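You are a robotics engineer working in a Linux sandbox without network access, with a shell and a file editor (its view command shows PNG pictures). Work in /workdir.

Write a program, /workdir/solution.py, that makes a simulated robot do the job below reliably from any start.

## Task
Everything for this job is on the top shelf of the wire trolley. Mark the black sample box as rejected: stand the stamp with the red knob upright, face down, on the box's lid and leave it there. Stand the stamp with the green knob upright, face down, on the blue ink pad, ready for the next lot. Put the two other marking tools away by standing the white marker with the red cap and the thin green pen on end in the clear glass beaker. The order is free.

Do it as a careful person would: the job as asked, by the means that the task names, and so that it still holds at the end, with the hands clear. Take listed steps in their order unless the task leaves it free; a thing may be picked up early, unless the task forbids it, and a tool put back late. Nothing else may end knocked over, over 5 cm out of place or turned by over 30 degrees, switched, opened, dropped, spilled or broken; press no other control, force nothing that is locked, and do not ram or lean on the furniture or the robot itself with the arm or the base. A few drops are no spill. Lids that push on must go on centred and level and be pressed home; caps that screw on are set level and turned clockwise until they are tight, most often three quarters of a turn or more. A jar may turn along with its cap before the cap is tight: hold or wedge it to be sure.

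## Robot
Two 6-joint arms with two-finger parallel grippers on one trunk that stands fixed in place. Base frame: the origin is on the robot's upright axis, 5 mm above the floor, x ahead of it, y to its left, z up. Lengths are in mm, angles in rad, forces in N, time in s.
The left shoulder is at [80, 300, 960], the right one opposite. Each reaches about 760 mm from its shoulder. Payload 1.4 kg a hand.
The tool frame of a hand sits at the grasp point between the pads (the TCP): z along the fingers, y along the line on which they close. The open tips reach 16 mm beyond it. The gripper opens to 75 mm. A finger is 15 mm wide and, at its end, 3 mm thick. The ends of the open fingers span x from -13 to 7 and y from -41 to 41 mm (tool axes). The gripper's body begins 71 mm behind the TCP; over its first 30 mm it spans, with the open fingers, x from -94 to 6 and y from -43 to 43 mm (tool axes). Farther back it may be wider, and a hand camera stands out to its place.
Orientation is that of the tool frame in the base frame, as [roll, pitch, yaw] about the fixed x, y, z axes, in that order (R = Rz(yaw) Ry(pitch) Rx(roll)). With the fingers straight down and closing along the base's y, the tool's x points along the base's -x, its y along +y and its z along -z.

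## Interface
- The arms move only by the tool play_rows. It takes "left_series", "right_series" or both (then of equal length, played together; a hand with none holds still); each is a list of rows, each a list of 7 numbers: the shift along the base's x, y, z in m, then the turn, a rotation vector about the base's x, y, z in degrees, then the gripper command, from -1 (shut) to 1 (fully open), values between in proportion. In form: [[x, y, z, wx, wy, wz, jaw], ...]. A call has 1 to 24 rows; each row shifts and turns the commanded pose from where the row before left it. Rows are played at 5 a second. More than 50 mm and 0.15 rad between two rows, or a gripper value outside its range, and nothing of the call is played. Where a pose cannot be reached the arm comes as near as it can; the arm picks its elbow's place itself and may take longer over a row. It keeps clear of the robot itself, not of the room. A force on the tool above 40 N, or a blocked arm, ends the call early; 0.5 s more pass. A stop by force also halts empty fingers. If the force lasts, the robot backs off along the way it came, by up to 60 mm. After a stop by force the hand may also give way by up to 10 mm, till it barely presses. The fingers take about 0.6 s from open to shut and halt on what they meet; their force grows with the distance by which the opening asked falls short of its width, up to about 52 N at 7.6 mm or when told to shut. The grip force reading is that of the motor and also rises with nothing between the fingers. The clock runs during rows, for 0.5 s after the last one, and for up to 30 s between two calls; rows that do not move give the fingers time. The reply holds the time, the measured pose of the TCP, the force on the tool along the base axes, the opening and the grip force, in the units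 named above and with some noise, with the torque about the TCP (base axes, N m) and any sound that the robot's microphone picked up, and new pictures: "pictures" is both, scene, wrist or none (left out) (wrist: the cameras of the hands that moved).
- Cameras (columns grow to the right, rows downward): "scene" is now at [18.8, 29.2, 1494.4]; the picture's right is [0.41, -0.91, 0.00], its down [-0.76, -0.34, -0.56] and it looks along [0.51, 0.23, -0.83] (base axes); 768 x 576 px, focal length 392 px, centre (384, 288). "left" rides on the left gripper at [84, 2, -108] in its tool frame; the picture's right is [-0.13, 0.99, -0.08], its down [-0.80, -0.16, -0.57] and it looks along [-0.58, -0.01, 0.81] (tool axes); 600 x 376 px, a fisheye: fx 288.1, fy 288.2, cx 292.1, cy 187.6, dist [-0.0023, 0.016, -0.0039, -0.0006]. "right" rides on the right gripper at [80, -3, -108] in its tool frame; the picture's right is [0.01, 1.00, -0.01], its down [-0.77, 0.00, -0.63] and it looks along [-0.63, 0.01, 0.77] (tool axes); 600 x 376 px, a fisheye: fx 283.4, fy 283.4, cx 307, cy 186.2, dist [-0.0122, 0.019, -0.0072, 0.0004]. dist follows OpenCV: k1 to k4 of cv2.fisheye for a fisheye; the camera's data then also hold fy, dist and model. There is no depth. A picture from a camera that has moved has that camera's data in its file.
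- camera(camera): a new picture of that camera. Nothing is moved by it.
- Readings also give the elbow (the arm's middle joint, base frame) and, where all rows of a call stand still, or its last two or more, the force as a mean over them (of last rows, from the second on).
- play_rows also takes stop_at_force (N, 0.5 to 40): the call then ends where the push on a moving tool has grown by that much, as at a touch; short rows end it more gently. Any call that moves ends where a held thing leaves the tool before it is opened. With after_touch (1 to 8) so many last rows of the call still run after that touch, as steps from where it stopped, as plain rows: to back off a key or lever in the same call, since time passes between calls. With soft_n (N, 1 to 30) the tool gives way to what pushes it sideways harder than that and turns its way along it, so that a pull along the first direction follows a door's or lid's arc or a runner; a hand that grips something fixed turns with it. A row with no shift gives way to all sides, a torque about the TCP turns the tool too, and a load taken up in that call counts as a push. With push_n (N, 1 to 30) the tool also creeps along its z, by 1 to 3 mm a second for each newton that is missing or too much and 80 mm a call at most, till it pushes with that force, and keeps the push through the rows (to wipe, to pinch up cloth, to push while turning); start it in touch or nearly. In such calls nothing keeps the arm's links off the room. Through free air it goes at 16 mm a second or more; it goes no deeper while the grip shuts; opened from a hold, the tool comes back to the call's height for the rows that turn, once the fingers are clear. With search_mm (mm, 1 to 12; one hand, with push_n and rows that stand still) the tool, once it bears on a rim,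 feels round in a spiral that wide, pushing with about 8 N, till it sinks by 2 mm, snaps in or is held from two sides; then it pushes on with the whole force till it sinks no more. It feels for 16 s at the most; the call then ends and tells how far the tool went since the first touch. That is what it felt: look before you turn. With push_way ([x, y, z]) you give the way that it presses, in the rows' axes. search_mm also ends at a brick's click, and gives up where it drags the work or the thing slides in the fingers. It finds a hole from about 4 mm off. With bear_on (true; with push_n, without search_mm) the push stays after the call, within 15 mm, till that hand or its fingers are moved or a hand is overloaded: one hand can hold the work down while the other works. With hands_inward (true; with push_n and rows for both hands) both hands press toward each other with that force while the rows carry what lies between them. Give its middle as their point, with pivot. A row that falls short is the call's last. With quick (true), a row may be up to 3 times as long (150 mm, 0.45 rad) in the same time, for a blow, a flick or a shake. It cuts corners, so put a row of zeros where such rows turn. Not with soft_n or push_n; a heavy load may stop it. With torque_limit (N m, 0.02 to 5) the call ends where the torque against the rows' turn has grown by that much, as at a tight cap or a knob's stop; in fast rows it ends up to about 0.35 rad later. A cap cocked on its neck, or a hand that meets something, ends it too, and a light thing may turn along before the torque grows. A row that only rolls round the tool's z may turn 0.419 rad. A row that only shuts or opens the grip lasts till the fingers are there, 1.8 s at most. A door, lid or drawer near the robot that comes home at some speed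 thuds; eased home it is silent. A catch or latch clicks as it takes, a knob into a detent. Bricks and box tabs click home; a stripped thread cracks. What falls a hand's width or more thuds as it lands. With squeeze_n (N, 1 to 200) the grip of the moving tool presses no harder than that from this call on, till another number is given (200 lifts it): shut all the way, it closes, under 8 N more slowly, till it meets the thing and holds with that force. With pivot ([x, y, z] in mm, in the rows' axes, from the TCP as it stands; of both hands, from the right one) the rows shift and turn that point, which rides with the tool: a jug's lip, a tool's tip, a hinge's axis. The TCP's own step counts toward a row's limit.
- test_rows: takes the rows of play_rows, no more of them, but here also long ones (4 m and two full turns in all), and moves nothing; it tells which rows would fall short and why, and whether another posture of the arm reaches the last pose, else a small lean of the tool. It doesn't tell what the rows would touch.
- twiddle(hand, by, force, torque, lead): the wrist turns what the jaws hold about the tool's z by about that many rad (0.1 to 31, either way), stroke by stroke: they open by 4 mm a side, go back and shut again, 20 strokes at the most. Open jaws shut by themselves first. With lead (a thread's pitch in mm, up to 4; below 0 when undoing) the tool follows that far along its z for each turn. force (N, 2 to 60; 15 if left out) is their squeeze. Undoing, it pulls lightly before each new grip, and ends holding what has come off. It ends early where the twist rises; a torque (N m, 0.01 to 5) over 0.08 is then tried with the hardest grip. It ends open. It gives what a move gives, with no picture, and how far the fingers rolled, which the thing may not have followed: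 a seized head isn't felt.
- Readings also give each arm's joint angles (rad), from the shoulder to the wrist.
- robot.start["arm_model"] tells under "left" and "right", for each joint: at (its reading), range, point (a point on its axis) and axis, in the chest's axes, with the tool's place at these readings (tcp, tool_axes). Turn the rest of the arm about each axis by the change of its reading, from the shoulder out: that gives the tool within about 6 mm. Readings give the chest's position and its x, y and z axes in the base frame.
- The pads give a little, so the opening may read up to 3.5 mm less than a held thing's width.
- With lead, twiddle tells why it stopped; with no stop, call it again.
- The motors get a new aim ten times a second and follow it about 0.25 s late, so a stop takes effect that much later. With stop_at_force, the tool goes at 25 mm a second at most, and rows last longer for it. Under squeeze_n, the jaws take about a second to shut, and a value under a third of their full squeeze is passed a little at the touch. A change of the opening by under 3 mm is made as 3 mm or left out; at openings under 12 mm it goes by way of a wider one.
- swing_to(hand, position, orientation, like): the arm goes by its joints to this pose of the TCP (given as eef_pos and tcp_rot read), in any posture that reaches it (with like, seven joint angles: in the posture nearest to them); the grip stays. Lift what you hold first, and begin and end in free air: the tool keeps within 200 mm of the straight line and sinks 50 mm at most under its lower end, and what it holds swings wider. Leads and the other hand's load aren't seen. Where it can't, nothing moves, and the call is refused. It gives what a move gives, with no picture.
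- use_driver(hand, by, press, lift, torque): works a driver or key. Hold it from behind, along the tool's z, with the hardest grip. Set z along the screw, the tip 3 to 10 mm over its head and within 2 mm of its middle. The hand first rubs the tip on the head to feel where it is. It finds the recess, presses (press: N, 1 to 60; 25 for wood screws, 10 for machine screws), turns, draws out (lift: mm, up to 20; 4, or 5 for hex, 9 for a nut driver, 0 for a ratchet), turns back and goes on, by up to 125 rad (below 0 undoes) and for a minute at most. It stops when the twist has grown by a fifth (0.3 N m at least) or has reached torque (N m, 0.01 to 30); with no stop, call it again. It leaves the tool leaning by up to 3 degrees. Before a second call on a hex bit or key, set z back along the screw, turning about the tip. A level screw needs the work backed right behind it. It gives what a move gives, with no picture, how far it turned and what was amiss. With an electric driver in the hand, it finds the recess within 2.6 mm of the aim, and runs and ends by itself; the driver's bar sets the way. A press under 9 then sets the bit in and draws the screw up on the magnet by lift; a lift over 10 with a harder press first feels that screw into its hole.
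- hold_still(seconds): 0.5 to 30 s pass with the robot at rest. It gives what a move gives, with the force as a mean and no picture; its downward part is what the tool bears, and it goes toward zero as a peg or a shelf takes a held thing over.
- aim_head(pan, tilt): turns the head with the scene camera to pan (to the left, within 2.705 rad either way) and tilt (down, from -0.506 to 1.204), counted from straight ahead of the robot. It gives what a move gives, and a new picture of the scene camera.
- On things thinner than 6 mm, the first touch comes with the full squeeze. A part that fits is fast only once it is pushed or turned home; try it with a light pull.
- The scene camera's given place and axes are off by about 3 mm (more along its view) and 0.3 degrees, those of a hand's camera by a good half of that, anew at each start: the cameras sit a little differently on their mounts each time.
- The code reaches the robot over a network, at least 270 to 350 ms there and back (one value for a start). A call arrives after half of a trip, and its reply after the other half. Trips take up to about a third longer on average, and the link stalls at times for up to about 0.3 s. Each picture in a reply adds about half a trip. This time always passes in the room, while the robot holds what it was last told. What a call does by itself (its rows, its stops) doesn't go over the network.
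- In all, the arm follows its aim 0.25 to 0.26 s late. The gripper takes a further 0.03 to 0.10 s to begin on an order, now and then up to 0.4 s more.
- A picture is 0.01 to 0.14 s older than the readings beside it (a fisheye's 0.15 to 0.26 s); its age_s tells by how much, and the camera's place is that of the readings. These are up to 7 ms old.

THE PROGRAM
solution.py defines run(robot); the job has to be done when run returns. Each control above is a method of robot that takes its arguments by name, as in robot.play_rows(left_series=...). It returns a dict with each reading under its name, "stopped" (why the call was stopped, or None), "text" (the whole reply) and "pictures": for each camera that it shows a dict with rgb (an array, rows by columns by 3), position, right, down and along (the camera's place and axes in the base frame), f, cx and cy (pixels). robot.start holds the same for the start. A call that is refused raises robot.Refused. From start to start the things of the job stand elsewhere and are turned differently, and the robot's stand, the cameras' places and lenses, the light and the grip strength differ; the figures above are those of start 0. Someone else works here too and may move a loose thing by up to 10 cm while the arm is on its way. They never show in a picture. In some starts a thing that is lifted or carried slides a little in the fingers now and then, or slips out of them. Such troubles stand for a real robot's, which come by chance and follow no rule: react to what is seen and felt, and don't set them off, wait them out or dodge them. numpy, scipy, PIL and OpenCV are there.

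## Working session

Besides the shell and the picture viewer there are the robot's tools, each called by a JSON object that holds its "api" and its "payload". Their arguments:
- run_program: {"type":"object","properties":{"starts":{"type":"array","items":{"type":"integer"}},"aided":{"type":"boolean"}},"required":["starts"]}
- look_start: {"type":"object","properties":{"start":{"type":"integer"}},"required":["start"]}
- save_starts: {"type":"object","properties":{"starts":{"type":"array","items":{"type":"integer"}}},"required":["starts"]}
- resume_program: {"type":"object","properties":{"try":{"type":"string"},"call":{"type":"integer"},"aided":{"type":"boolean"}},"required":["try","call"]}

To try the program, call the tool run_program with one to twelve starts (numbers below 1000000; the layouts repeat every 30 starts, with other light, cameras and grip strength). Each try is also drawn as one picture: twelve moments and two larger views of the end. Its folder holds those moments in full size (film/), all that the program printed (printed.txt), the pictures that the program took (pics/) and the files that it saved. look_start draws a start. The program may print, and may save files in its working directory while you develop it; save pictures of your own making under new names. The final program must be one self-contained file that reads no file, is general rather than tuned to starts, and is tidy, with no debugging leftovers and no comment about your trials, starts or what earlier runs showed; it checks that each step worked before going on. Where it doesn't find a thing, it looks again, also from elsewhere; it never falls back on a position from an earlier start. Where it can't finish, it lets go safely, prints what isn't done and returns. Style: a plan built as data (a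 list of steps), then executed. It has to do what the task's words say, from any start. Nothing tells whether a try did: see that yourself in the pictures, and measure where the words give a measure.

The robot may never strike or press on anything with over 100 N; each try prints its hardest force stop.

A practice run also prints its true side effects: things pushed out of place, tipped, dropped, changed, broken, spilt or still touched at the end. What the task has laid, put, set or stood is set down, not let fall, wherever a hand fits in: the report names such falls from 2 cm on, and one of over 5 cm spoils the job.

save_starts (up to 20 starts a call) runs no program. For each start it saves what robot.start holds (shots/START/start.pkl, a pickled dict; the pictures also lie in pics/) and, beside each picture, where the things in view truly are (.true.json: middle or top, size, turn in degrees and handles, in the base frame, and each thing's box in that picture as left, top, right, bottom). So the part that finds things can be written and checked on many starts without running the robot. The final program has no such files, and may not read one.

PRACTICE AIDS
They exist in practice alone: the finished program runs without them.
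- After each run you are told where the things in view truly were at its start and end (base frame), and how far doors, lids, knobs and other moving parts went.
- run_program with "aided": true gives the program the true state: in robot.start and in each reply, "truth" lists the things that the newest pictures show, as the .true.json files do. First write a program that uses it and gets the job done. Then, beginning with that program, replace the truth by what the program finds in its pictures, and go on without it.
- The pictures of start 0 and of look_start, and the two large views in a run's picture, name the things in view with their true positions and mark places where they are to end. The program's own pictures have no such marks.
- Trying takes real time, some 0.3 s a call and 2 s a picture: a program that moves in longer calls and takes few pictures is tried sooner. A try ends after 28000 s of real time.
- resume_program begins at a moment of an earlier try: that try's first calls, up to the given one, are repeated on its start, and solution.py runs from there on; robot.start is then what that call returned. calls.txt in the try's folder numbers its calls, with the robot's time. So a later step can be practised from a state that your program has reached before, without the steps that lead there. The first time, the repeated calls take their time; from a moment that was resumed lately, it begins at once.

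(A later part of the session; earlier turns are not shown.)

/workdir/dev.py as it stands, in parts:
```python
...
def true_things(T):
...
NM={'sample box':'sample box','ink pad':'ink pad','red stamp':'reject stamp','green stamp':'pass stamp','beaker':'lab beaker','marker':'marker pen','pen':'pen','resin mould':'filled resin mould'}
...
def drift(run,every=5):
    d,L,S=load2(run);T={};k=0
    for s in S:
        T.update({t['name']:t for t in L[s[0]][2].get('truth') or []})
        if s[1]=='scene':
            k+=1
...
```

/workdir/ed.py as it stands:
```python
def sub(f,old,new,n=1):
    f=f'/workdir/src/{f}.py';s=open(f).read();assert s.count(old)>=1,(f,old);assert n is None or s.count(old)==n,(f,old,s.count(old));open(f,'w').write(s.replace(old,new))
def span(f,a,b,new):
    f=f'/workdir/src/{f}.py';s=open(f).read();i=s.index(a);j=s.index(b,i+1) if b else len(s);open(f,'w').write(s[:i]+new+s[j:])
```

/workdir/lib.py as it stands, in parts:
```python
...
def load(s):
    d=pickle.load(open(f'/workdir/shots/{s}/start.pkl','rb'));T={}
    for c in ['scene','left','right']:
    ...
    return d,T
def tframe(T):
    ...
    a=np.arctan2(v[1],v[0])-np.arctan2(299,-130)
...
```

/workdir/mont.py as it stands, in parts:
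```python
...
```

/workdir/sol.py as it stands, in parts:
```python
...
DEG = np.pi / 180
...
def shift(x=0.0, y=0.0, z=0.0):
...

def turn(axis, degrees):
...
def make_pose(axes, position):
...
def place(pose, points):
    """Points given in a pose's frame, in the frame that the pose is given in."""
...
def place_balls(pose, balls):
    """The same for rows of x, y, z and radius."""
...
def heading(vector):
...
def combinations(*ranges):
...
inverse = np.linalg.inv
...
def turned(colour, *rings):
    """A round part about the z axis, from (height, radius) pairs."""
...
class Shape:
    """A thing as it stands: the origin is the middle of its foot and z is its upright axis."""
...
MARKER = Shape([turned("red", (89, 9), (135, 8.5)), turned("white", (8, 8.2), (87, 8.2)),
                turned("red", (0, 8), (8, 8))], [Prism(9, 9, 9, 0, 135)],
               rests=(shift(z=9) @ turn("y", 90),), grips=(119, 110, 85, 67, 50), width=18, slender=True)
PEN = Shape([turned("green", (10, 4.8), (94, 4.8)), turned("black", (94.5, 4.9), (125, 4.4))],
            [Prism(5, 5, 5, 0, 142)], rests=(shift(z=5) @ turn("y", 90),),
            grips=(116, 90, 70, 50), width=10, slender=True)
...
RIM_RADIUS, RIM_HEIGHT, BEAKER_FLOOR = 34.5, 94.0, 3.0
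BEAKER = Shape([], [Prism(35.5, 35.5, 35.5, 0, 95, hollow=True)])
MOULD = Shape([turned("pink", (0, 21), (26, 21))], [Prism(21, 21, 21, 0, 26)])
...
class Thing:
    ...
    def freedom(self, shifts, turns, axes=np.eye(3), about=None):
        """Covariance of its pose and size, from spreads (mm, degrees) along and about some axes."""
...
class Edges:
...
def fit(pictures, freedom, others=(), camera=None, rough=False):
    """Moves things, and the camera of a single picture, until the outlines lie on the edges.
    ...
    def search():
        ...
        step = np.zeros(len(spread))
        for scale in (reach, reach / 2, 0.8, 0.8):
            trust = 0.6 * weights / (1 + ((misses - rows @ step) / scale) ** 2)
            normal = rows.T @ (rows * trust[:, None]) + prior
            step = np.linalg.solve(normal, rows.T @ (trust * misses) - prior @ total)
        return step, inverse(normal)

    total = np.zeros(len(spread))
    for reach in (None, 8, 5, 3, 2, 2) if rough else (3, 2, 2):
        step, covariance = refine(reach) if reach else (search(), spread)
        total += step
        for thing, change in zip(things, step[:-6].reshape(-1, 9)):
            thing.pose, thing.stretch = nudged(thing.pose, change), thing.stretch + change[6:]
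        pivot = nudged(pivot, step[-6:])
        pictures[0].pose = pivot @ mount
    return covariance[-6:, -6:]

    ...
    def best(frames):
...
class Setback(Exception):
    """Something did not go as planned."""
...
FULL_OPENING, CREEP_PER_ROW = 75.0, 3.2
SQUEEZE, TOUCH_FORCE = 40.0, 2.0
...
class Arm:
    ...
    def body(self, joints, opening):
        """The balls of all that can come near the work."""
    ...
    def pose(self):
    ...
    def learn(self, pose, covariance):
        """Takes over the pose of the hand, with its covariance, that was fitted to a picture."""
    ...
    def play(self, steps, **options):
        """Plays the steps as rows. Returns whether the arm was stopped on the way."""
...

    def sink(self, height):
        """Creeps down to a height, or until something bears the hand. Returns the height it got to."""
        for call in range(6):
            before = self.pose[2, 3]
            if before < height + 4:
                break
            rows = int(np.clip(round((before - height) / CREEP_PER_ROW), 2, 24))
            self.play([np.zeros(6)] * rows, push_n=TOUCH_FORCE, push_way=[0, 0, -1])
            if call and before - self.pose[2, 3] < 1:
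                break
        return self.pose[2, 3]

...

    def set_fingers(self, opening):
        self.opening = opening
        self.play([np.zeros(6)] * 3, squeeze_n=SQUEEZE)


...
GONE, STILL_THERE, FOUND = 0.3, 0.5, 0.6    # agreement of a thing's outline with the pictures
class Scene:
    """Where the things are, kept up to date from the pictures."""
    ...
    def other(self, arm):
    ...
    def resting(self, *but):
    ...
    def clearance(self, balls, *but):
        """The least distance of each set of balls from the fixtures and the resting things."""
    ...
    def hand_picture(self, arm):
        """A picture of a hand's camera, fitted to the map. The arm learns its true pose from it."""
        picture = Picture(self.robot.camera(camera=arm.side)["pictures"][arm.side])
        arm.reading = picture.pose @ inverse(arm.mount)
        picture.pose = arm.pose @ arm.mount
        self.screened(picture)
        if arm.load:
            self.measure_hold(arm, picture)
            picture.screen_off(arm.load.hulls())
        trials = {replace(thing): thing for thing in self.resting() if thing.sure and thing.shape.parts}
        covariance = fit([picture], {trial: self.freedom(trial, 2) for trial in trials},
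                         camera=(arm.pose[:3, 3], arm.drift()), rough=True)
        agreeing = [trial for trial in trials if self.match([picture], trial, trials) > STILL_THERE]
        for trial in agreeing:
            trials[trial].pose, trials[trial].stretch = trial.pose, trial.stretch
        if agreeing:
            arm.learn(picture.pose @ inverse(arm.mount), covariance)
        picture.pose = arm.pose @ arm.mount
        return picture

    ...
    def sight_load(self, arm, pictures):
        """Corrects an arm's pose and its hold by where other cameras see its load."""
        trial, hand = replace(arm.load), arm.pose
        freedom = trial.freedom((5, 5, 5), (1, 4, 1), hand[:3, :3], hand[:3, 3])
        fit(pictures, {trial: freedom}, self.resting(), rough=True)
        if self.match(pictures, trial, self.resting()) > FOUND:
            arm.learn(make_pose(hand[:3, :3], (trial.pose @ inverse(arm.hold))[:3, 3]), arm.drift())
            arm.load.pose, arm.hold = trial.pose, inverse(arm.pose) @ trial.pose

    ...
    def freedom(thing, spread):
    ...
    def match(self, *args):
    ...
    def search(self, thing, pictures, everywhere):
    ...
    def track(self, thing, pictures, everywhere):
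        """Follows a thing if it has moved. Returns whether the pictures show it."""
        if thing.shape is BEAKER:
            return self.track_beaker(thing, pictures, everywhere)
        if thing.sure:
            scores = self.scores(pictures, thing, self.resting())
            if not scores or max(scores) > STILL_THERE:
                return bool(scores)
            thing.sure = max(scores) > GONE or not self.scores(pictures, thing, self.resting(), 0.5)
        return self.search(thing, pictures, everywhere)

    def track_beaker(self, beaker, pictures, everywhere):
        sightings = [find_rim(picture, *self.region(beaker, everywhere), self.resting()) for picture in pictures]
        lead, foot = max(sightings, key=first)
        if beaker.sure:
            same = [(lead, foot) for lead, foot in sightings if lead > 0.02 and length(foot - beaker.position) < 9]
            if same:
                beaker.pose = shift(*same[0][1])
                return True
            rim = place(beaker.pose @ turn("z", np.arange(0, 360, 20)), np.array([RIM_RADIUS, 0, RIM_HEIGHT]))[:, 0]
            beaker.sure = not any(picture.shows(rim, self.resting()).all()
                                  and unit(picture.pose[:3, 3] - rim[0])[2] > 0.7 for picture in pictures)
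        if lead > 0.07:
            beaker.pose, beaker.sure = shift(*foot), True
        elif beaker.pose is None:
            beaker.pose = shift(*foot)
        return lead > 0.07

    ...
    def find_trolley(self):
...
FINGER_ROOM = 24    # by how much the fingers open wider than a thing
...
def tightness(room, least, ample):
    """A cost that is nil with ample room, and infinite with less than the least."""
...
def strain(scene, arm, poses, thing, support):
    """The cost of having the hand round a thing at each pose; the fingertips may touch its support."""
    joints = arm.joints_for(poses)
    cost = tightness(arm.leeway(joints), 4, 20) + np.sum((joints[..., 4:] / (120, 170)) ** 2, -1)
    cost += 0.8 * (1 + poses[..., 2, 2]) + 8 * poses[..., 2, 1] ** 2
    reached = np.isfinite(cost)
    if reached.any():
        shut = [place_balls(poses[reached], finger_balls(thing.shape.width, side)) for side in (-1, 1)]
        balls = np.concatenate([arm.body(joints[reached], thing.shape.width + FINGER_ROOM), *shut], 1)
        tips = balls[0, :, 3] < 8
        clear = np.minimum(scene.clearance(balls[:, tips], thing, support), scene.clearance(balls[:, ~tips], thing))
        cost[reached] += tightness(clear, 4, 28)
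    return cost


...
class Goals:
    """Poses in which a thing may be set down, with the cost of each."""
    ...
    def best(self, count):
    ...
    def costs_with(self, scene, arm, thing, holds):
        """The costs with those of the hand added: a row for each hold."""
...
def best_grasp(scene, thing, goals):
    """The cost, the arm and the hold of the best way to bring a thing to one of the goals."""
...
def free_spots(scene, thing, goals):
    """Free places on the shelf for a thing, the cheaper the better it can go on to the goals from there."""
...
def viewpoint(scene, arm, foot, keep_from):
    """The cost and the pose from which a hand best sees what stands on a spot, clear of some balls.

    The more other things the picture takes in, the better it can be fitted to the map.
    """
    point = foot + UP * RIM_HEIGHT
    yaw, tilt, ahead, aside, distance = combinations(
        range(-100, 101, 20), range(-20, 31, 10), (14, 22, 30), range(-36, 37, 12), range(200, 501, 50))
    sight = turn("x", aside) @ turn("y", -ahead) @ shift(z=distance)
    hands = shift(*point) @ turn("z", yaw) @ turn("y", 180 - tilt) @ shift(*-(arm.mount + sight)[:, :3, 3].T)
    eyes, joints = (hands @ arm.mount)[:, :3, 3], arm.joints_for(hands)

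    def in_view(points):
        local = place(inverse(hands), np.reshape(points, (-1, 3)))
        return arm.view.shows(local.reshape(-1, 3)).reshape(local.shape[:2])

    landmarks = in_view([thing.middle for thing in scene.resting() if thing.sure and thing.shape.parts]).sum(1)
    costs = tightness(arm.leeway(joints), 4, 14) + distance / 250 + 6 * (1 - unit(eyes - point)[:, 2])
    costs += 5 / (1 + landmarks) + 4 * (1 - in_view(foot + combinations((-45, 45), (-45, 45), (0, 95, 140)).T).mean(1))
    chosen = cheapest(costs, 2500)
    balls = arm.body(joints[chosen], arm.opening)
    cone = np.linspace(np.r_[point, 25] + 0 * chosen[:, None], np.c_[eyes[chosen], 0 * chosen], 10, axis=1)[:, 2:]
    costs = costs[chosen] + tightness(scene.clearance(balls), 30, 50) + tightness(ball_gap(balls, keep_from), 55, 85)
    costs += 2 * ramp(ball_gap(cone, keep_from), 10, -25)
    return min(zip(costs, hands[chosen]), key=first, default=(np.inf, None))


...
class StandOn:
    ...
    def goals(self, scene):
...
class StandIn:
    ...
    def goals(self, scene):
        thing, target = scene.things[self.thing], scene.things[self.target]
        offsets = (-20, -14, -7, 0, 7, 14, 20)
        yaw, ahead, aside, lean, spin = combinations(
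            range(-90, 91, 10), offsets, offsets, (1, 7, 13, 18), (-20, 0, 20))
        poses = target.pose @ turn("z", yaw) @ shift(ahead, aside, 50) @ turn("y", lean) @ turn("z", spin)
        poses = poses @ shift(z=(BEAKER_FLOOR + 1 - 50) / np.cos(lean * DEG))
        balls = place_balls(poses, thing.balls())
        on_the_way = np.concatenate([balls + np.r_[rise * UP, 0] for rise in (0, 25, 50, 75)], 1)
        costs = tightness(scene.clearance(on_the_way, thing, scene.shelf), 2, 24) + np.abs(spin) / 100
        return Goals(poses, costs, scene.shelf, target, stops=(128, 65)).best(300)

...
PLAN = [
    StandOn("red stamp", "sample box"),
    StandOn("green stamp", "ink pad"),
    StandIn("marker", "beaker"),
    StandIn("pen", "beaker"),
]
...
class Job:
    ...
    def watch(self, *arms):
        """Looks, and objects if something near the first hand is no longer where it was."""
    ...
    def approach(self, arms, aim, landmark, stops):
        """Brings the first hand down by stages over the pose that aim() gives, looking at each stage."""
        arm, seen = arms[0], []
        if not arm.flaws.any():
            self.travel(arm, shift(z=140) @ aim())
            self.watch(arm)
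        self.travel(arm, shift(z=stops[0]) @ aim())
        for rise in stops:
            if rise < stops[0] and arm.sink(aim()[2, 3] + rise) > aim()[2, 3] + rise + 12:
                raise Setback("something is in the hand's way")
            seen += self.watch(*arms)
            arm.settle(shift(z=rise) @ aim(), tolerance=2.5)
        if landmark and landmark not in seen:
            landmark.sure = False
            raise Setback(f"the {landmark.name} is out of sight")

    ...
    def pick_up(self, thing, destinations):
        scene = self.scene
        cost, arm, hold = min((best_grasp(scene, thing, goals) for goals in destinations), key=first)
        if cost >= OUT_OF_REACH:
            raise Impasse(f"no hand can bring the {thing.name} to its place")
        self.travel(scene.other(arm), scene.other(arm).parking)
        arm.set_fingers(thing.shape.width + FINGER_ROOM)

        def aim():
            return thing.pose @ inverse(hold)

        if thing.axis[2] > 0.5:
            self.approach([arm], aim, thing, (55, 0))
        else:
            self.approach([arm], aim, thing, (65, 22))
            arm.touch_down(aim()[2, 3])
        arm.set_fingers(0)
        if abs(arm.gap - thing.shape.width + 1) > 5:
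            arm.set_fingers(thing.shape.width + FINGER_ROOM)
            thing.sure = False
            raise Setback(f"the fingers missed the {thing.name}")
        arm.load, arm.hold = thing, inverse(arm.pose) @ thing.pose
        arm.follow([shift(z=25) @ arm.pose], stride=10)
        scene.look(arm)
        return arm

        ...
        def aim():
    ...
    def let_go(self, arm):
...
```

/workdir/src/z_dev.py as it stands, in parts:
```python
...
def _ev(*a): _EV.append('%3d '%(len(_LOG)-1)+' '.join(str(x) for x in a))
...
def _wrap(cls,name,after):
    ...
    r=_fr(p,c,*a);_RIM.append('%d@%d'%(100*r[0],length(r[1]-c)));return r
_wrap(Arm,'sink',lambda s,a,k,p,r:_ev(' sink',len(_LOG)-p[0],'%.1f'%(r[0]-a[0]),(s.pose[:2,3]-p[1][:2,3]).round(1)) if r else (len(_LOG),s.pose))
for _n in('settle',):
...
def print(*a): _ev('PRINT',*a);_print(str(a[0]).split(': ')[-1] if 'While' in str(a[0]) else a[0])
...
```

View /workdir/v/m1.png

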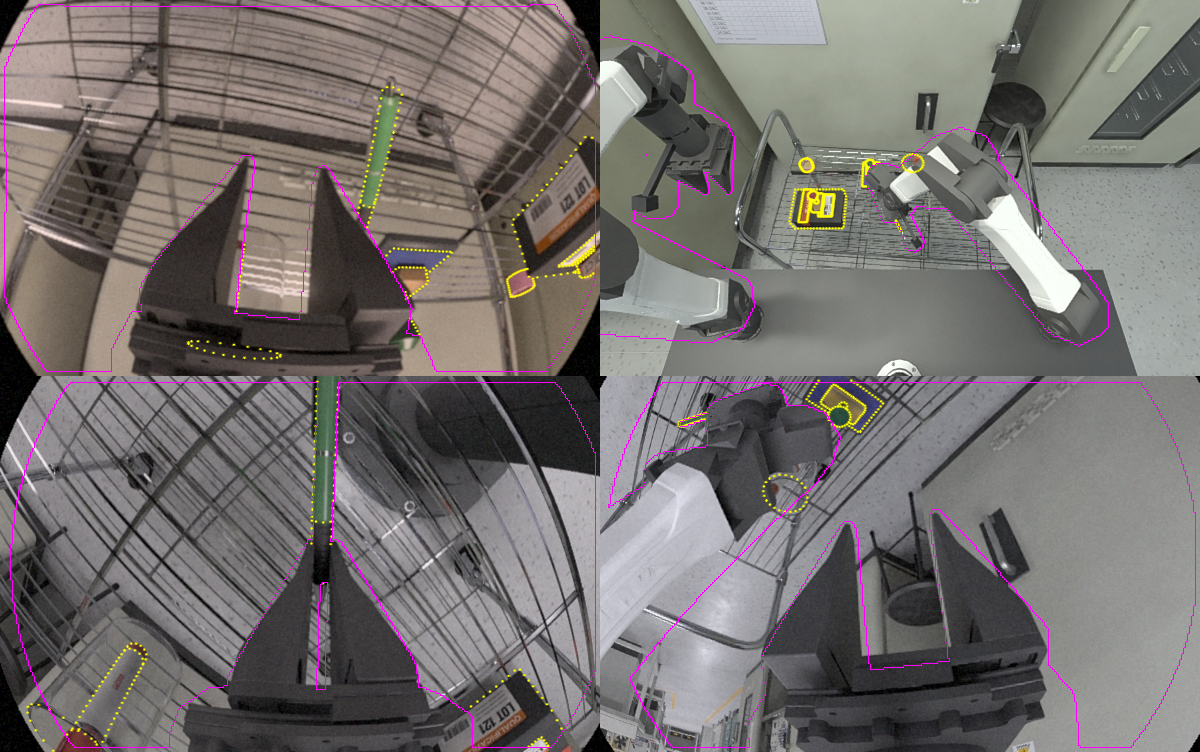

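```bash
cd /workdir && python3 - <<'E'
from ed import *
sub('f_scene','''            rim = place(beaker.pose @ turn("z", np.arange(0, 360, 20)), np.array([RIM_RADIUS, 0, RIM_HEIGHT]))[:, 0]
''','''            rim = place(beaker.pose, RIM.corners)
''')
sub('b_shapes','''BEAKER = Shape(''','''RIM = turned(None, (RIM_HEIGHT - 1, RIM_RADIUS), (RIM_HEIGHT + 1, RIM_RADIUS))
BEAKER = Shape(''')
span('f_scene','        trials = {replace(thing)','        picture.pose = arm.pose @ arm.mount\n        return','''        trials = [replace(thing) for thing in self.resting() if thing.sure and thing.shape.parts]
        covariance = fit([picture], {trial: self.freedom(trial, 1.5) for trial in trials},
                         camera=(arm.pose[:3, 3], arm.drift()), rough=True)
        if any(self.match([picture], trial, trials) > STILL_THERE for trial in trials):
            arm.learn(picture.pose @ inverse(arm.mount), covariance)
''')
span('f_scene','''            scores = self.scores(pictures, thing, self.resting())''','''        return self.search(thing, pictures, everywhere)''','''            trial, others = replace(thing), self.resting(thing)
            fit(pictures, {trial: self.freedom(trial, 2)}, others)
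            scores = self.scores(pictures, trial, others)
            if not scores:
                return False
            if max(scores) > STILL_THERE:
                thing.pose, thing.stretch = trial.pose, trial.stretch
                return True
            thing.sure = max(scores) > GONE or not self.scores(pictures, trial, others, 0.5)
''')
sub('c_vision','else (3, 2, 2):','else (5, 3, 2):')
sub('f_scene','trial.freedom((5, 5, 5), (1, 4, 1)','trial.freedom((8, 8, 8), (1, 4, 1)')
span('e_arm','    def sink(','    def set_fingers','''    def creep(self, rows):
        """Goes down for some rows, pressing only lightly on what it meets. Returns whether the way was free."""
        before = self.pose[2, 3]
        self.play([np.zeros(6)] * rows, push_n=TOUCH_FORCE, push_way=[0, 0, -1])
        return before - self.pose[2, 3] > 0.3 * rows * CREEP_PER_ROW

    def sink(self, height):
        stalls = 0
        while stalls < 2 and self.pose[2, 3] > height + 4:
            stalls += not self.creep(int(np.clip(round((self.pose[2, 3] - height) / CREEP_PER_ROW), 2, 24)))
        if self.pose[2, 3] > height + 12:
            raise Setback("something is in the hand's way")

    def touch_down(self, height, rows):
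        """Sinks to where it should touch, then feels on, some rows at a time, until it is borne."""
        self.sink(height)
        while self.creep(rows):
            if self.pose[2, 3] < height - 18:
                raise Setback("nothing bears the hand")

''')
span('g_plan','    if reached.any():','    return cost\n','''    if reached.any():
        clear, yielding = [], [other for other in scene.resting() if other.on_end]
        for room, ignored in ((0, [thing]), (FINGER_ROOM, [thing, *yielding])):
            balls = arm.body(joints[reached], thing.shape.width + room)
            tips = balls[0, :, 3] < 8
            clear += [scene.clearance(balls[:, tips], support, *ignored), scene.clearance(balls[:, ~tips], *ignored)]
        cost[reached] += tightness(np.min(clear, 0), 3, 28)
''')
sub('g_plan','combinations((-45, 45), (-45, 45), (0, 95, 140)).T).mean(1))','combinations((-35, 35), (-35, 35), (50, 95, 150, 210)).T).mean(1))')
sub('g_plan','5 / (1 + landmarks) + 4 * (1 - in_view','5 / (1 + landmarks)\n    costs += 8 * (1 - in_view')
span('g_plan','        offsets = (-20, -14','        return Goals(poses, costs, scene.shelf, target','''        offsets = range(-21, 22, 7)
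        yaw, ahead, aside, lean, spin = combinations(range(-90, 91, 10), offsets, offsets, (2, 10, 14, 18), (-20, 0, 20))
        poses = target.pose @ turn("z", yaw) @ shift(ahead, aside, BEAKER_FLOOR + 1) @ turn("y", lean) @ turn("z", spin)
        way_in = place_balls(shift(z=np.arange(0, 130, 12)) @ poses[:, None], thing.balls()[:1])[:, :, 0]
        costs = tightness(scene.clearance(way_in, thing, scene.shelf), 2, 24) + np.abs(spin) / 100 + 0.6 * (lean < 8)
        costs += 0.5 * tightness(scene.clearance(place_balls(poses, thing.balls()), thing, scene.shelf), 1, 12)
''')
sub('g_plan','stops=(128, 65)).best(300)','stops=(132, 65)).best(400)')
sub('h_job','''            if rise < stops[0] and arm.sink(aim()[2, 3] + rise) > aim()[2, 3] + rise + 12:
                raise Setback("something is in the hand's way")
''','''            if rise < stops[0]:
                arm.sink(aim()[2, 3] + rise)
''')
sub('h_job','''(65, 22))
            arm.touch_down(aim()[2, 3])''','''(65, 18))
            arm.touch_down(aim()[2, 3], rows=2)''')
sub('h_job','''        arm.touch_down(aim()[2, 3])
        self.let_go(arm)''','''        arm.touch_down(aim()[2, 3], rows=1)
        if goals.landmark:
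            self.watch(*arms)
        self.let_go(arm)''')
sub('z_dev',"_wrap(Arm,'sink',lambda s,a,k,p,r:_ev(' sink',len(_LOG)-p[0],'%.1f'%(r[0]-a[0])","_wrap(Arm,'touch_down',lambda s,a,k,p,r:_ev(' touch',len(_LOG)-p[0],'%.1f'%(s.pose[2,3]-a[0])")
E
cat > t13.py <<'E'
from dev import *
import lib,time
class R: pass
def mk(s):
    d,T=lib.load(s);R.start=d;sc=Scene(R);th=true_things(T)
    p=th['ink pad'];Rm,o=lib.tframe(T);F=make_pose(Rm,o)
    for n,t in sc.things.items():
        if NM[n] in th: t.pose=th[NM[n]].pose;t.stretch=th[NM[n]].stretch
        else: t.pose=F@{'resin mould':shift(34,228),'pen':shift(-200,-132)@PEN.rests[0],'marker':shift(-238,-9)@MARKER.rests[0],'green stamp':shift(8,130)}[n]
        t.sure=True
    sol.find_shelf=lambda *a:F@shift(-85,-75)@turn('z',-3.5)
    R.aim_head=lambda **k:0;sc.head_picture=lambda:0;sc.find_trolley()
    return sc
def desc(P): return '%d/%d'%(heading(-P[:3,0]+P[:3,2]*.5),np.arctan2(-P[2,0],-P[2,2])/DEG)
def do(sc,st):
    t=sc.things[st.thing];o='';cs=[]
    for k in range(3):
        g=st.goals(sc);D=(g,free_spots(sc,t,g));c,a,h=min((best_grasp(sc,t,x) for x in D),key=first);cs.append(c)
        if c>=30: return o+' FAIL',99
        c2,x,P=min([(c,x,P) for x in D for c,P in zip(x.costs_with(sc,a,t,h[None])[0],x.poses)],key=first)
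        o+=' %.1f%s'%(c,a.side[0])+(' %s>%s'%(desc(t.pose@inverse(h)),desc(P@inverse(h))) if x is g else '');t.pose=P
        if x is g: break
    if t.on_end: t.pose=g.landmark.pose@turn('z',heading(P[:3,2]))@[shift(-24,0,5)@turn('y',28),shift(0,0,5)@turn('y',15),shift(0,0,3)][np.random.randint(3)]
    return o,cs[-1]
if __name__=='__main__':
  for s in map(int,sys.argv[1:]):
    sc=mk(s);t0=time.time();print(s,' |'.join(do(sc,st)[0] for st in PLAN),'%.0fs'%(time.time()-t0))
E
python3 t13.py 19 4 28 12 > /tmp/a.txt & python3 t13.py 6 7 18 5 > /tmp/b.txt; wait; sort -n /tmp/a.txt /tmp/b.txt
```

```text
4  0.5l -24/40>-14/40 | 1.3l -48/40>-48/40 | 3.4l -2/15>-31/91 | 5.6r 3.7r -20/0>-21/80 7s
5  0.3r 24/24>54/24 | 1.2r 48/48>48/48 | 2.1r -3/5>-42/85 | 5.4r 3.7r 38/-4>-32/75 8s
6  0.2l -11/7>8/7 | 0.6l 0/7>0/7 | 2.0l 5/5>25/85 | 4.7l 2.9r -43/-14>34/64 10s
7  0.2l -36/0>-25/0 | 0.6l -23/0>-23/0 | 2.2l 6/5>-4/81 | 4.6r 2.9r 47/-15>6/65 12s
12  0.2r 11/7>41/7 | 0.7r 24/24>24/24 | 2.3r -5/5>-54/81 | 4.7r 3.0r -38/-14>-44/65 8s
18  0.5l -23/36>-13/36 | 1.2l -48/40>-48/40 | 2.4l -4/9>-35/85 | 7.3l 5.4r -53/-14>24/73 8s
19  0.5r 24/36>44/36 | 2.8r 36/64>36/64 | 2.2r -3/9>56/85 | 7.2r 5.5r 38/0>32/80 6s
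28  0.4r 24/27>43/27 | 1.3r 48/52>48/52 | 2.0r 0/5>-40/85 | 4.8r 3.0r -34/-15>-30/65 8s
```

```bash
cd /workdir && wc -l src/*.py && cat src/h_job.py
```

```text
   97 src/a_base.py
  161 src/b_shapes.py
  217 src/c_vision.py
  118 src/d_find.py
  181 src/e_arm.py
  190 src/f_scene.py
  210 src/g_plan.py
  181 src/h_job.py
   58 src/z_dev.py
 1413 total

# ---------------------------------------------------------------- doing the job

ATTEMPTS = 10


class Impasse(Setback):
    """Trying again would not help."""


class Job:
    def __init__(self, robot):
        self.scene = Scene(robot)
        self.stand_back()
        self.scene.find_trolley()

    def travel(self, arm, goal):
        if length(step_between(arm.pose, goal) * np.repeat([1, 200], 3)) > 25:
            if arm.follow(route(self.scene, arm, goal)) or length(arm.pose[:3, 3] - goal[:3, 3]) > 45:
                raise Setback("the arm was held up on its way")

    def stand_back(self):
        for arm in sorted(self.scene.arms, key=lambda arm: -arm.pose[2, 3]):
            if not arm.load:
                self.travel(arm, arm.parking)

    def inspect(self, spot):
        """Looks at a spot of the shelf from close by, with a free hand."""
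        scene, views = self.scene, []
        for arm in scene.arms:
            if not arm.load:
                other = scene.other(arm)
                taken = other.body(other.joints_for(other.pose if other.load else other.parking), other.gap)
                views.append((*viewpoint(scene, arm, spot, taken), arm))
        cost, pose, arm = min(views, key=first)
        if np.isfinite(cost):
            if not scene.other(arm).load:
                self.travel(scene.other(arm), scene.other(arm).parking)
            self.travel(arm, pose)
            scene.look(arm, everywhere=True)

    def find(self, *needed):
        """Looks for what is missing: from the head with the arms out of the way, then from close by."""
        scene = self.scene
        if not all(thing.sure for thing in needed):
            self.stand_back()
            scene.look(everywhere=True)
        tour = list(place(scene.shelf.pose, combinations((100, -100), (0, 240, -240), [0]).T))
        for thing in needed:
            for spot in tour if thing.pose is None else [scene.region(thing, False)[0], *tour]:
                if not thing.sure:
                    self.inspect(spot)
            if not thing.sure:
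                raise Impasse(f"the {thing.name} is nowhere to be seen")

    def watch(self, *arms):
        """Looks, and objects if something near the first hand is no longer where it was."""
        before = {thing: thing.middle for thing in self.scene.resting() if thing.sure}
        seen = self.scene.look(*arms)
        for thing, middle in before.items():
            near = length((np.array([middle, thing.middle]) - arms[0].pose[:3, 3])[:, :2]).min() < 220
            if near and (length(thing.middle - middle) > 12 or not thing.sure):
                raise Setback(f"the {thing.name} is no longer where it was")
        return seen

    def approach(self, arms, aim, landmark, stops):
        """Brings the first hand down by stages over the pose that aim() gives, looking at each stage."""
        arm, seen = arms[0], []
        if not arm.flaws.any():
            self.travel(arm, shift(z=140) @ aim())
            self.watch(arm)
        self.travel(arm, shift(z=stops[0]) @ aim())
        for rise in stops:
            if rise < stops[0]:
                arm.sink(aim()[2, 3] + rise)
            seen += self.watch(*arms)
            arm.settle(shift(z=rise) @ aim(), tolerance=2.5)
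        if landmark and landmark not in seen:
            landmark.sure = False
            raise Setback(f"the {landmark.name} is out of sight")

    def destinations(self, step):
        goals = step.goals(self.scene)
        return goals, free_spots(self.scene, self.scene.things[step.thing], goals)

    def pick_up(self, thing, destinations):
        scene = self.scene
        cost, arm, hold = min((best_grasp(scene, thing, goals) for goals in destinations), key=first)
        if cost >= OUT_OF_REACH:
            raise Impasse(f"no hand can bring the {thing.name} to its place")
        self.travel(scene.other(arm), scene.other(arm).parking)
        arm.set_fingers(thing.shape.width + FINGER_ROOM)

        def aim():
            return thing.pose @ inverse(hold)

        if thing.axis[2] > 0.5:
            self.approach([arm], aim, thing, (55, 0))
        else:
            self.approach([arm], aim, thing, (65, 18))
            arm.touch_down(aim()[2, 3], rows=2)
        arm.set_fingers(0)
        if abs(arm.gap - thing.shape.width + 1) > 5:
            arm.set_fingers(thing.shape.width + FINGER_ROOM)
            thing.sure = False
            raise Setback(f"the fingers missed the {thing.name}")
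        arm.load, arm.hold = thing, inverse(arm.pose) @ thing.pose
        arm.follow([shift(z=25) @ arm.pose], stride=10)
        scene.look(arm)
        return arm

    def set_down(self, arm, destinations):
        scene, thing = self.scene, arm.load
        options = [(cost, goals, pose) for goals in destinations
                   for cost, pose in zip(goals.costs_with(scene, arm, thing, arm.hold[None])[0], goals.poses)]
        cost, goals, pose = min(options, key=first)
        if np.isinf(cost):
            raise Impasse(f"there is no place for the {thing.name}")
        anchor = goals.landmark or goals.support
        offset = inverse(anchor.top) @ pose

        def aim():
            return anchor.top @ offset @ inverse(arm.hold)

        arms = [arm]
        if anchor.shape is BEAKER:
            arms += self.post_watcher(arm, anchor, [arm.pose, aim(), shift(z=goals.stops[0] + 30) @ aim()])
        self.approach(arms, aim, goals.landmark, goals.stops)
        arm.touch_down(aim()[2, 3], rows=1)
        if goals.landmark:
            self.watch(*arms)
        self.let_go(arm)
        scene.look(*arms)

    def post_watcher(self, arm, thing, poses):
        """Brings the other hand to where it sees a thing that this hand, at these poses, can't."""
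        watcher = self.scene.other(arm)
        taken = np.concatenate(arm.body(arm.joints_for(np.array(poses)), arm.gap))
        cost, pose = viewpoint(self.scene, watcher, thing.position, taken)
        if np.isinf(cost):
            return []
        self.travel(watcher, pose)
        self.watch(arm, watcher)
        return [watcher]

    def let_go(self, arm):
        thing, arm.load = arm.load, None
        thing.pose, thing.sure = arm.pose @ arm.hold, False
        arm.set_fingers(thing.shape.width + FINGER_ROOM)
        arm.follow([shift(*55 * unit(UP - arm.pose[:3, 2])) @ arm.pose], stride=12)

    def carry_out(self, step):
        """Works on a step until the cameras show it done. Returns whether they do."""
        scene = self.scene
        thing, target = scene.things[step.thing], scene.things[step.target]
        for attempt in range(ATTEMPTS + 1):
            try:
                holder = next((arm for arm in scene.arms if arm.load is thing), None)
                self.find(*([target] if holder else [target, thing]))
                if not holder and step.done(scene):
                    return True
                if attempt < ATTEMPTS:
                    holder = holder or self.pick_up(thing, self.destinations(step))
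                    self.set_down(holder, self.destinations(step))
            except Setback as setback:
                print(f"While trying to {step}: {setback}.")
                if isinstance(setback, Impasse):
                    break
        return False


def run(robot):
    job = Job(robot)
    for _ in range(2):
        undone = [step for step in PLAN if not job.carry_out(step)]
        job.stand_back()
        job.scene.look()
        if all(step.done(job.scene) for step in PLAN):
            return
    for step in undone:
        print(f"Not done: {step}.")
```

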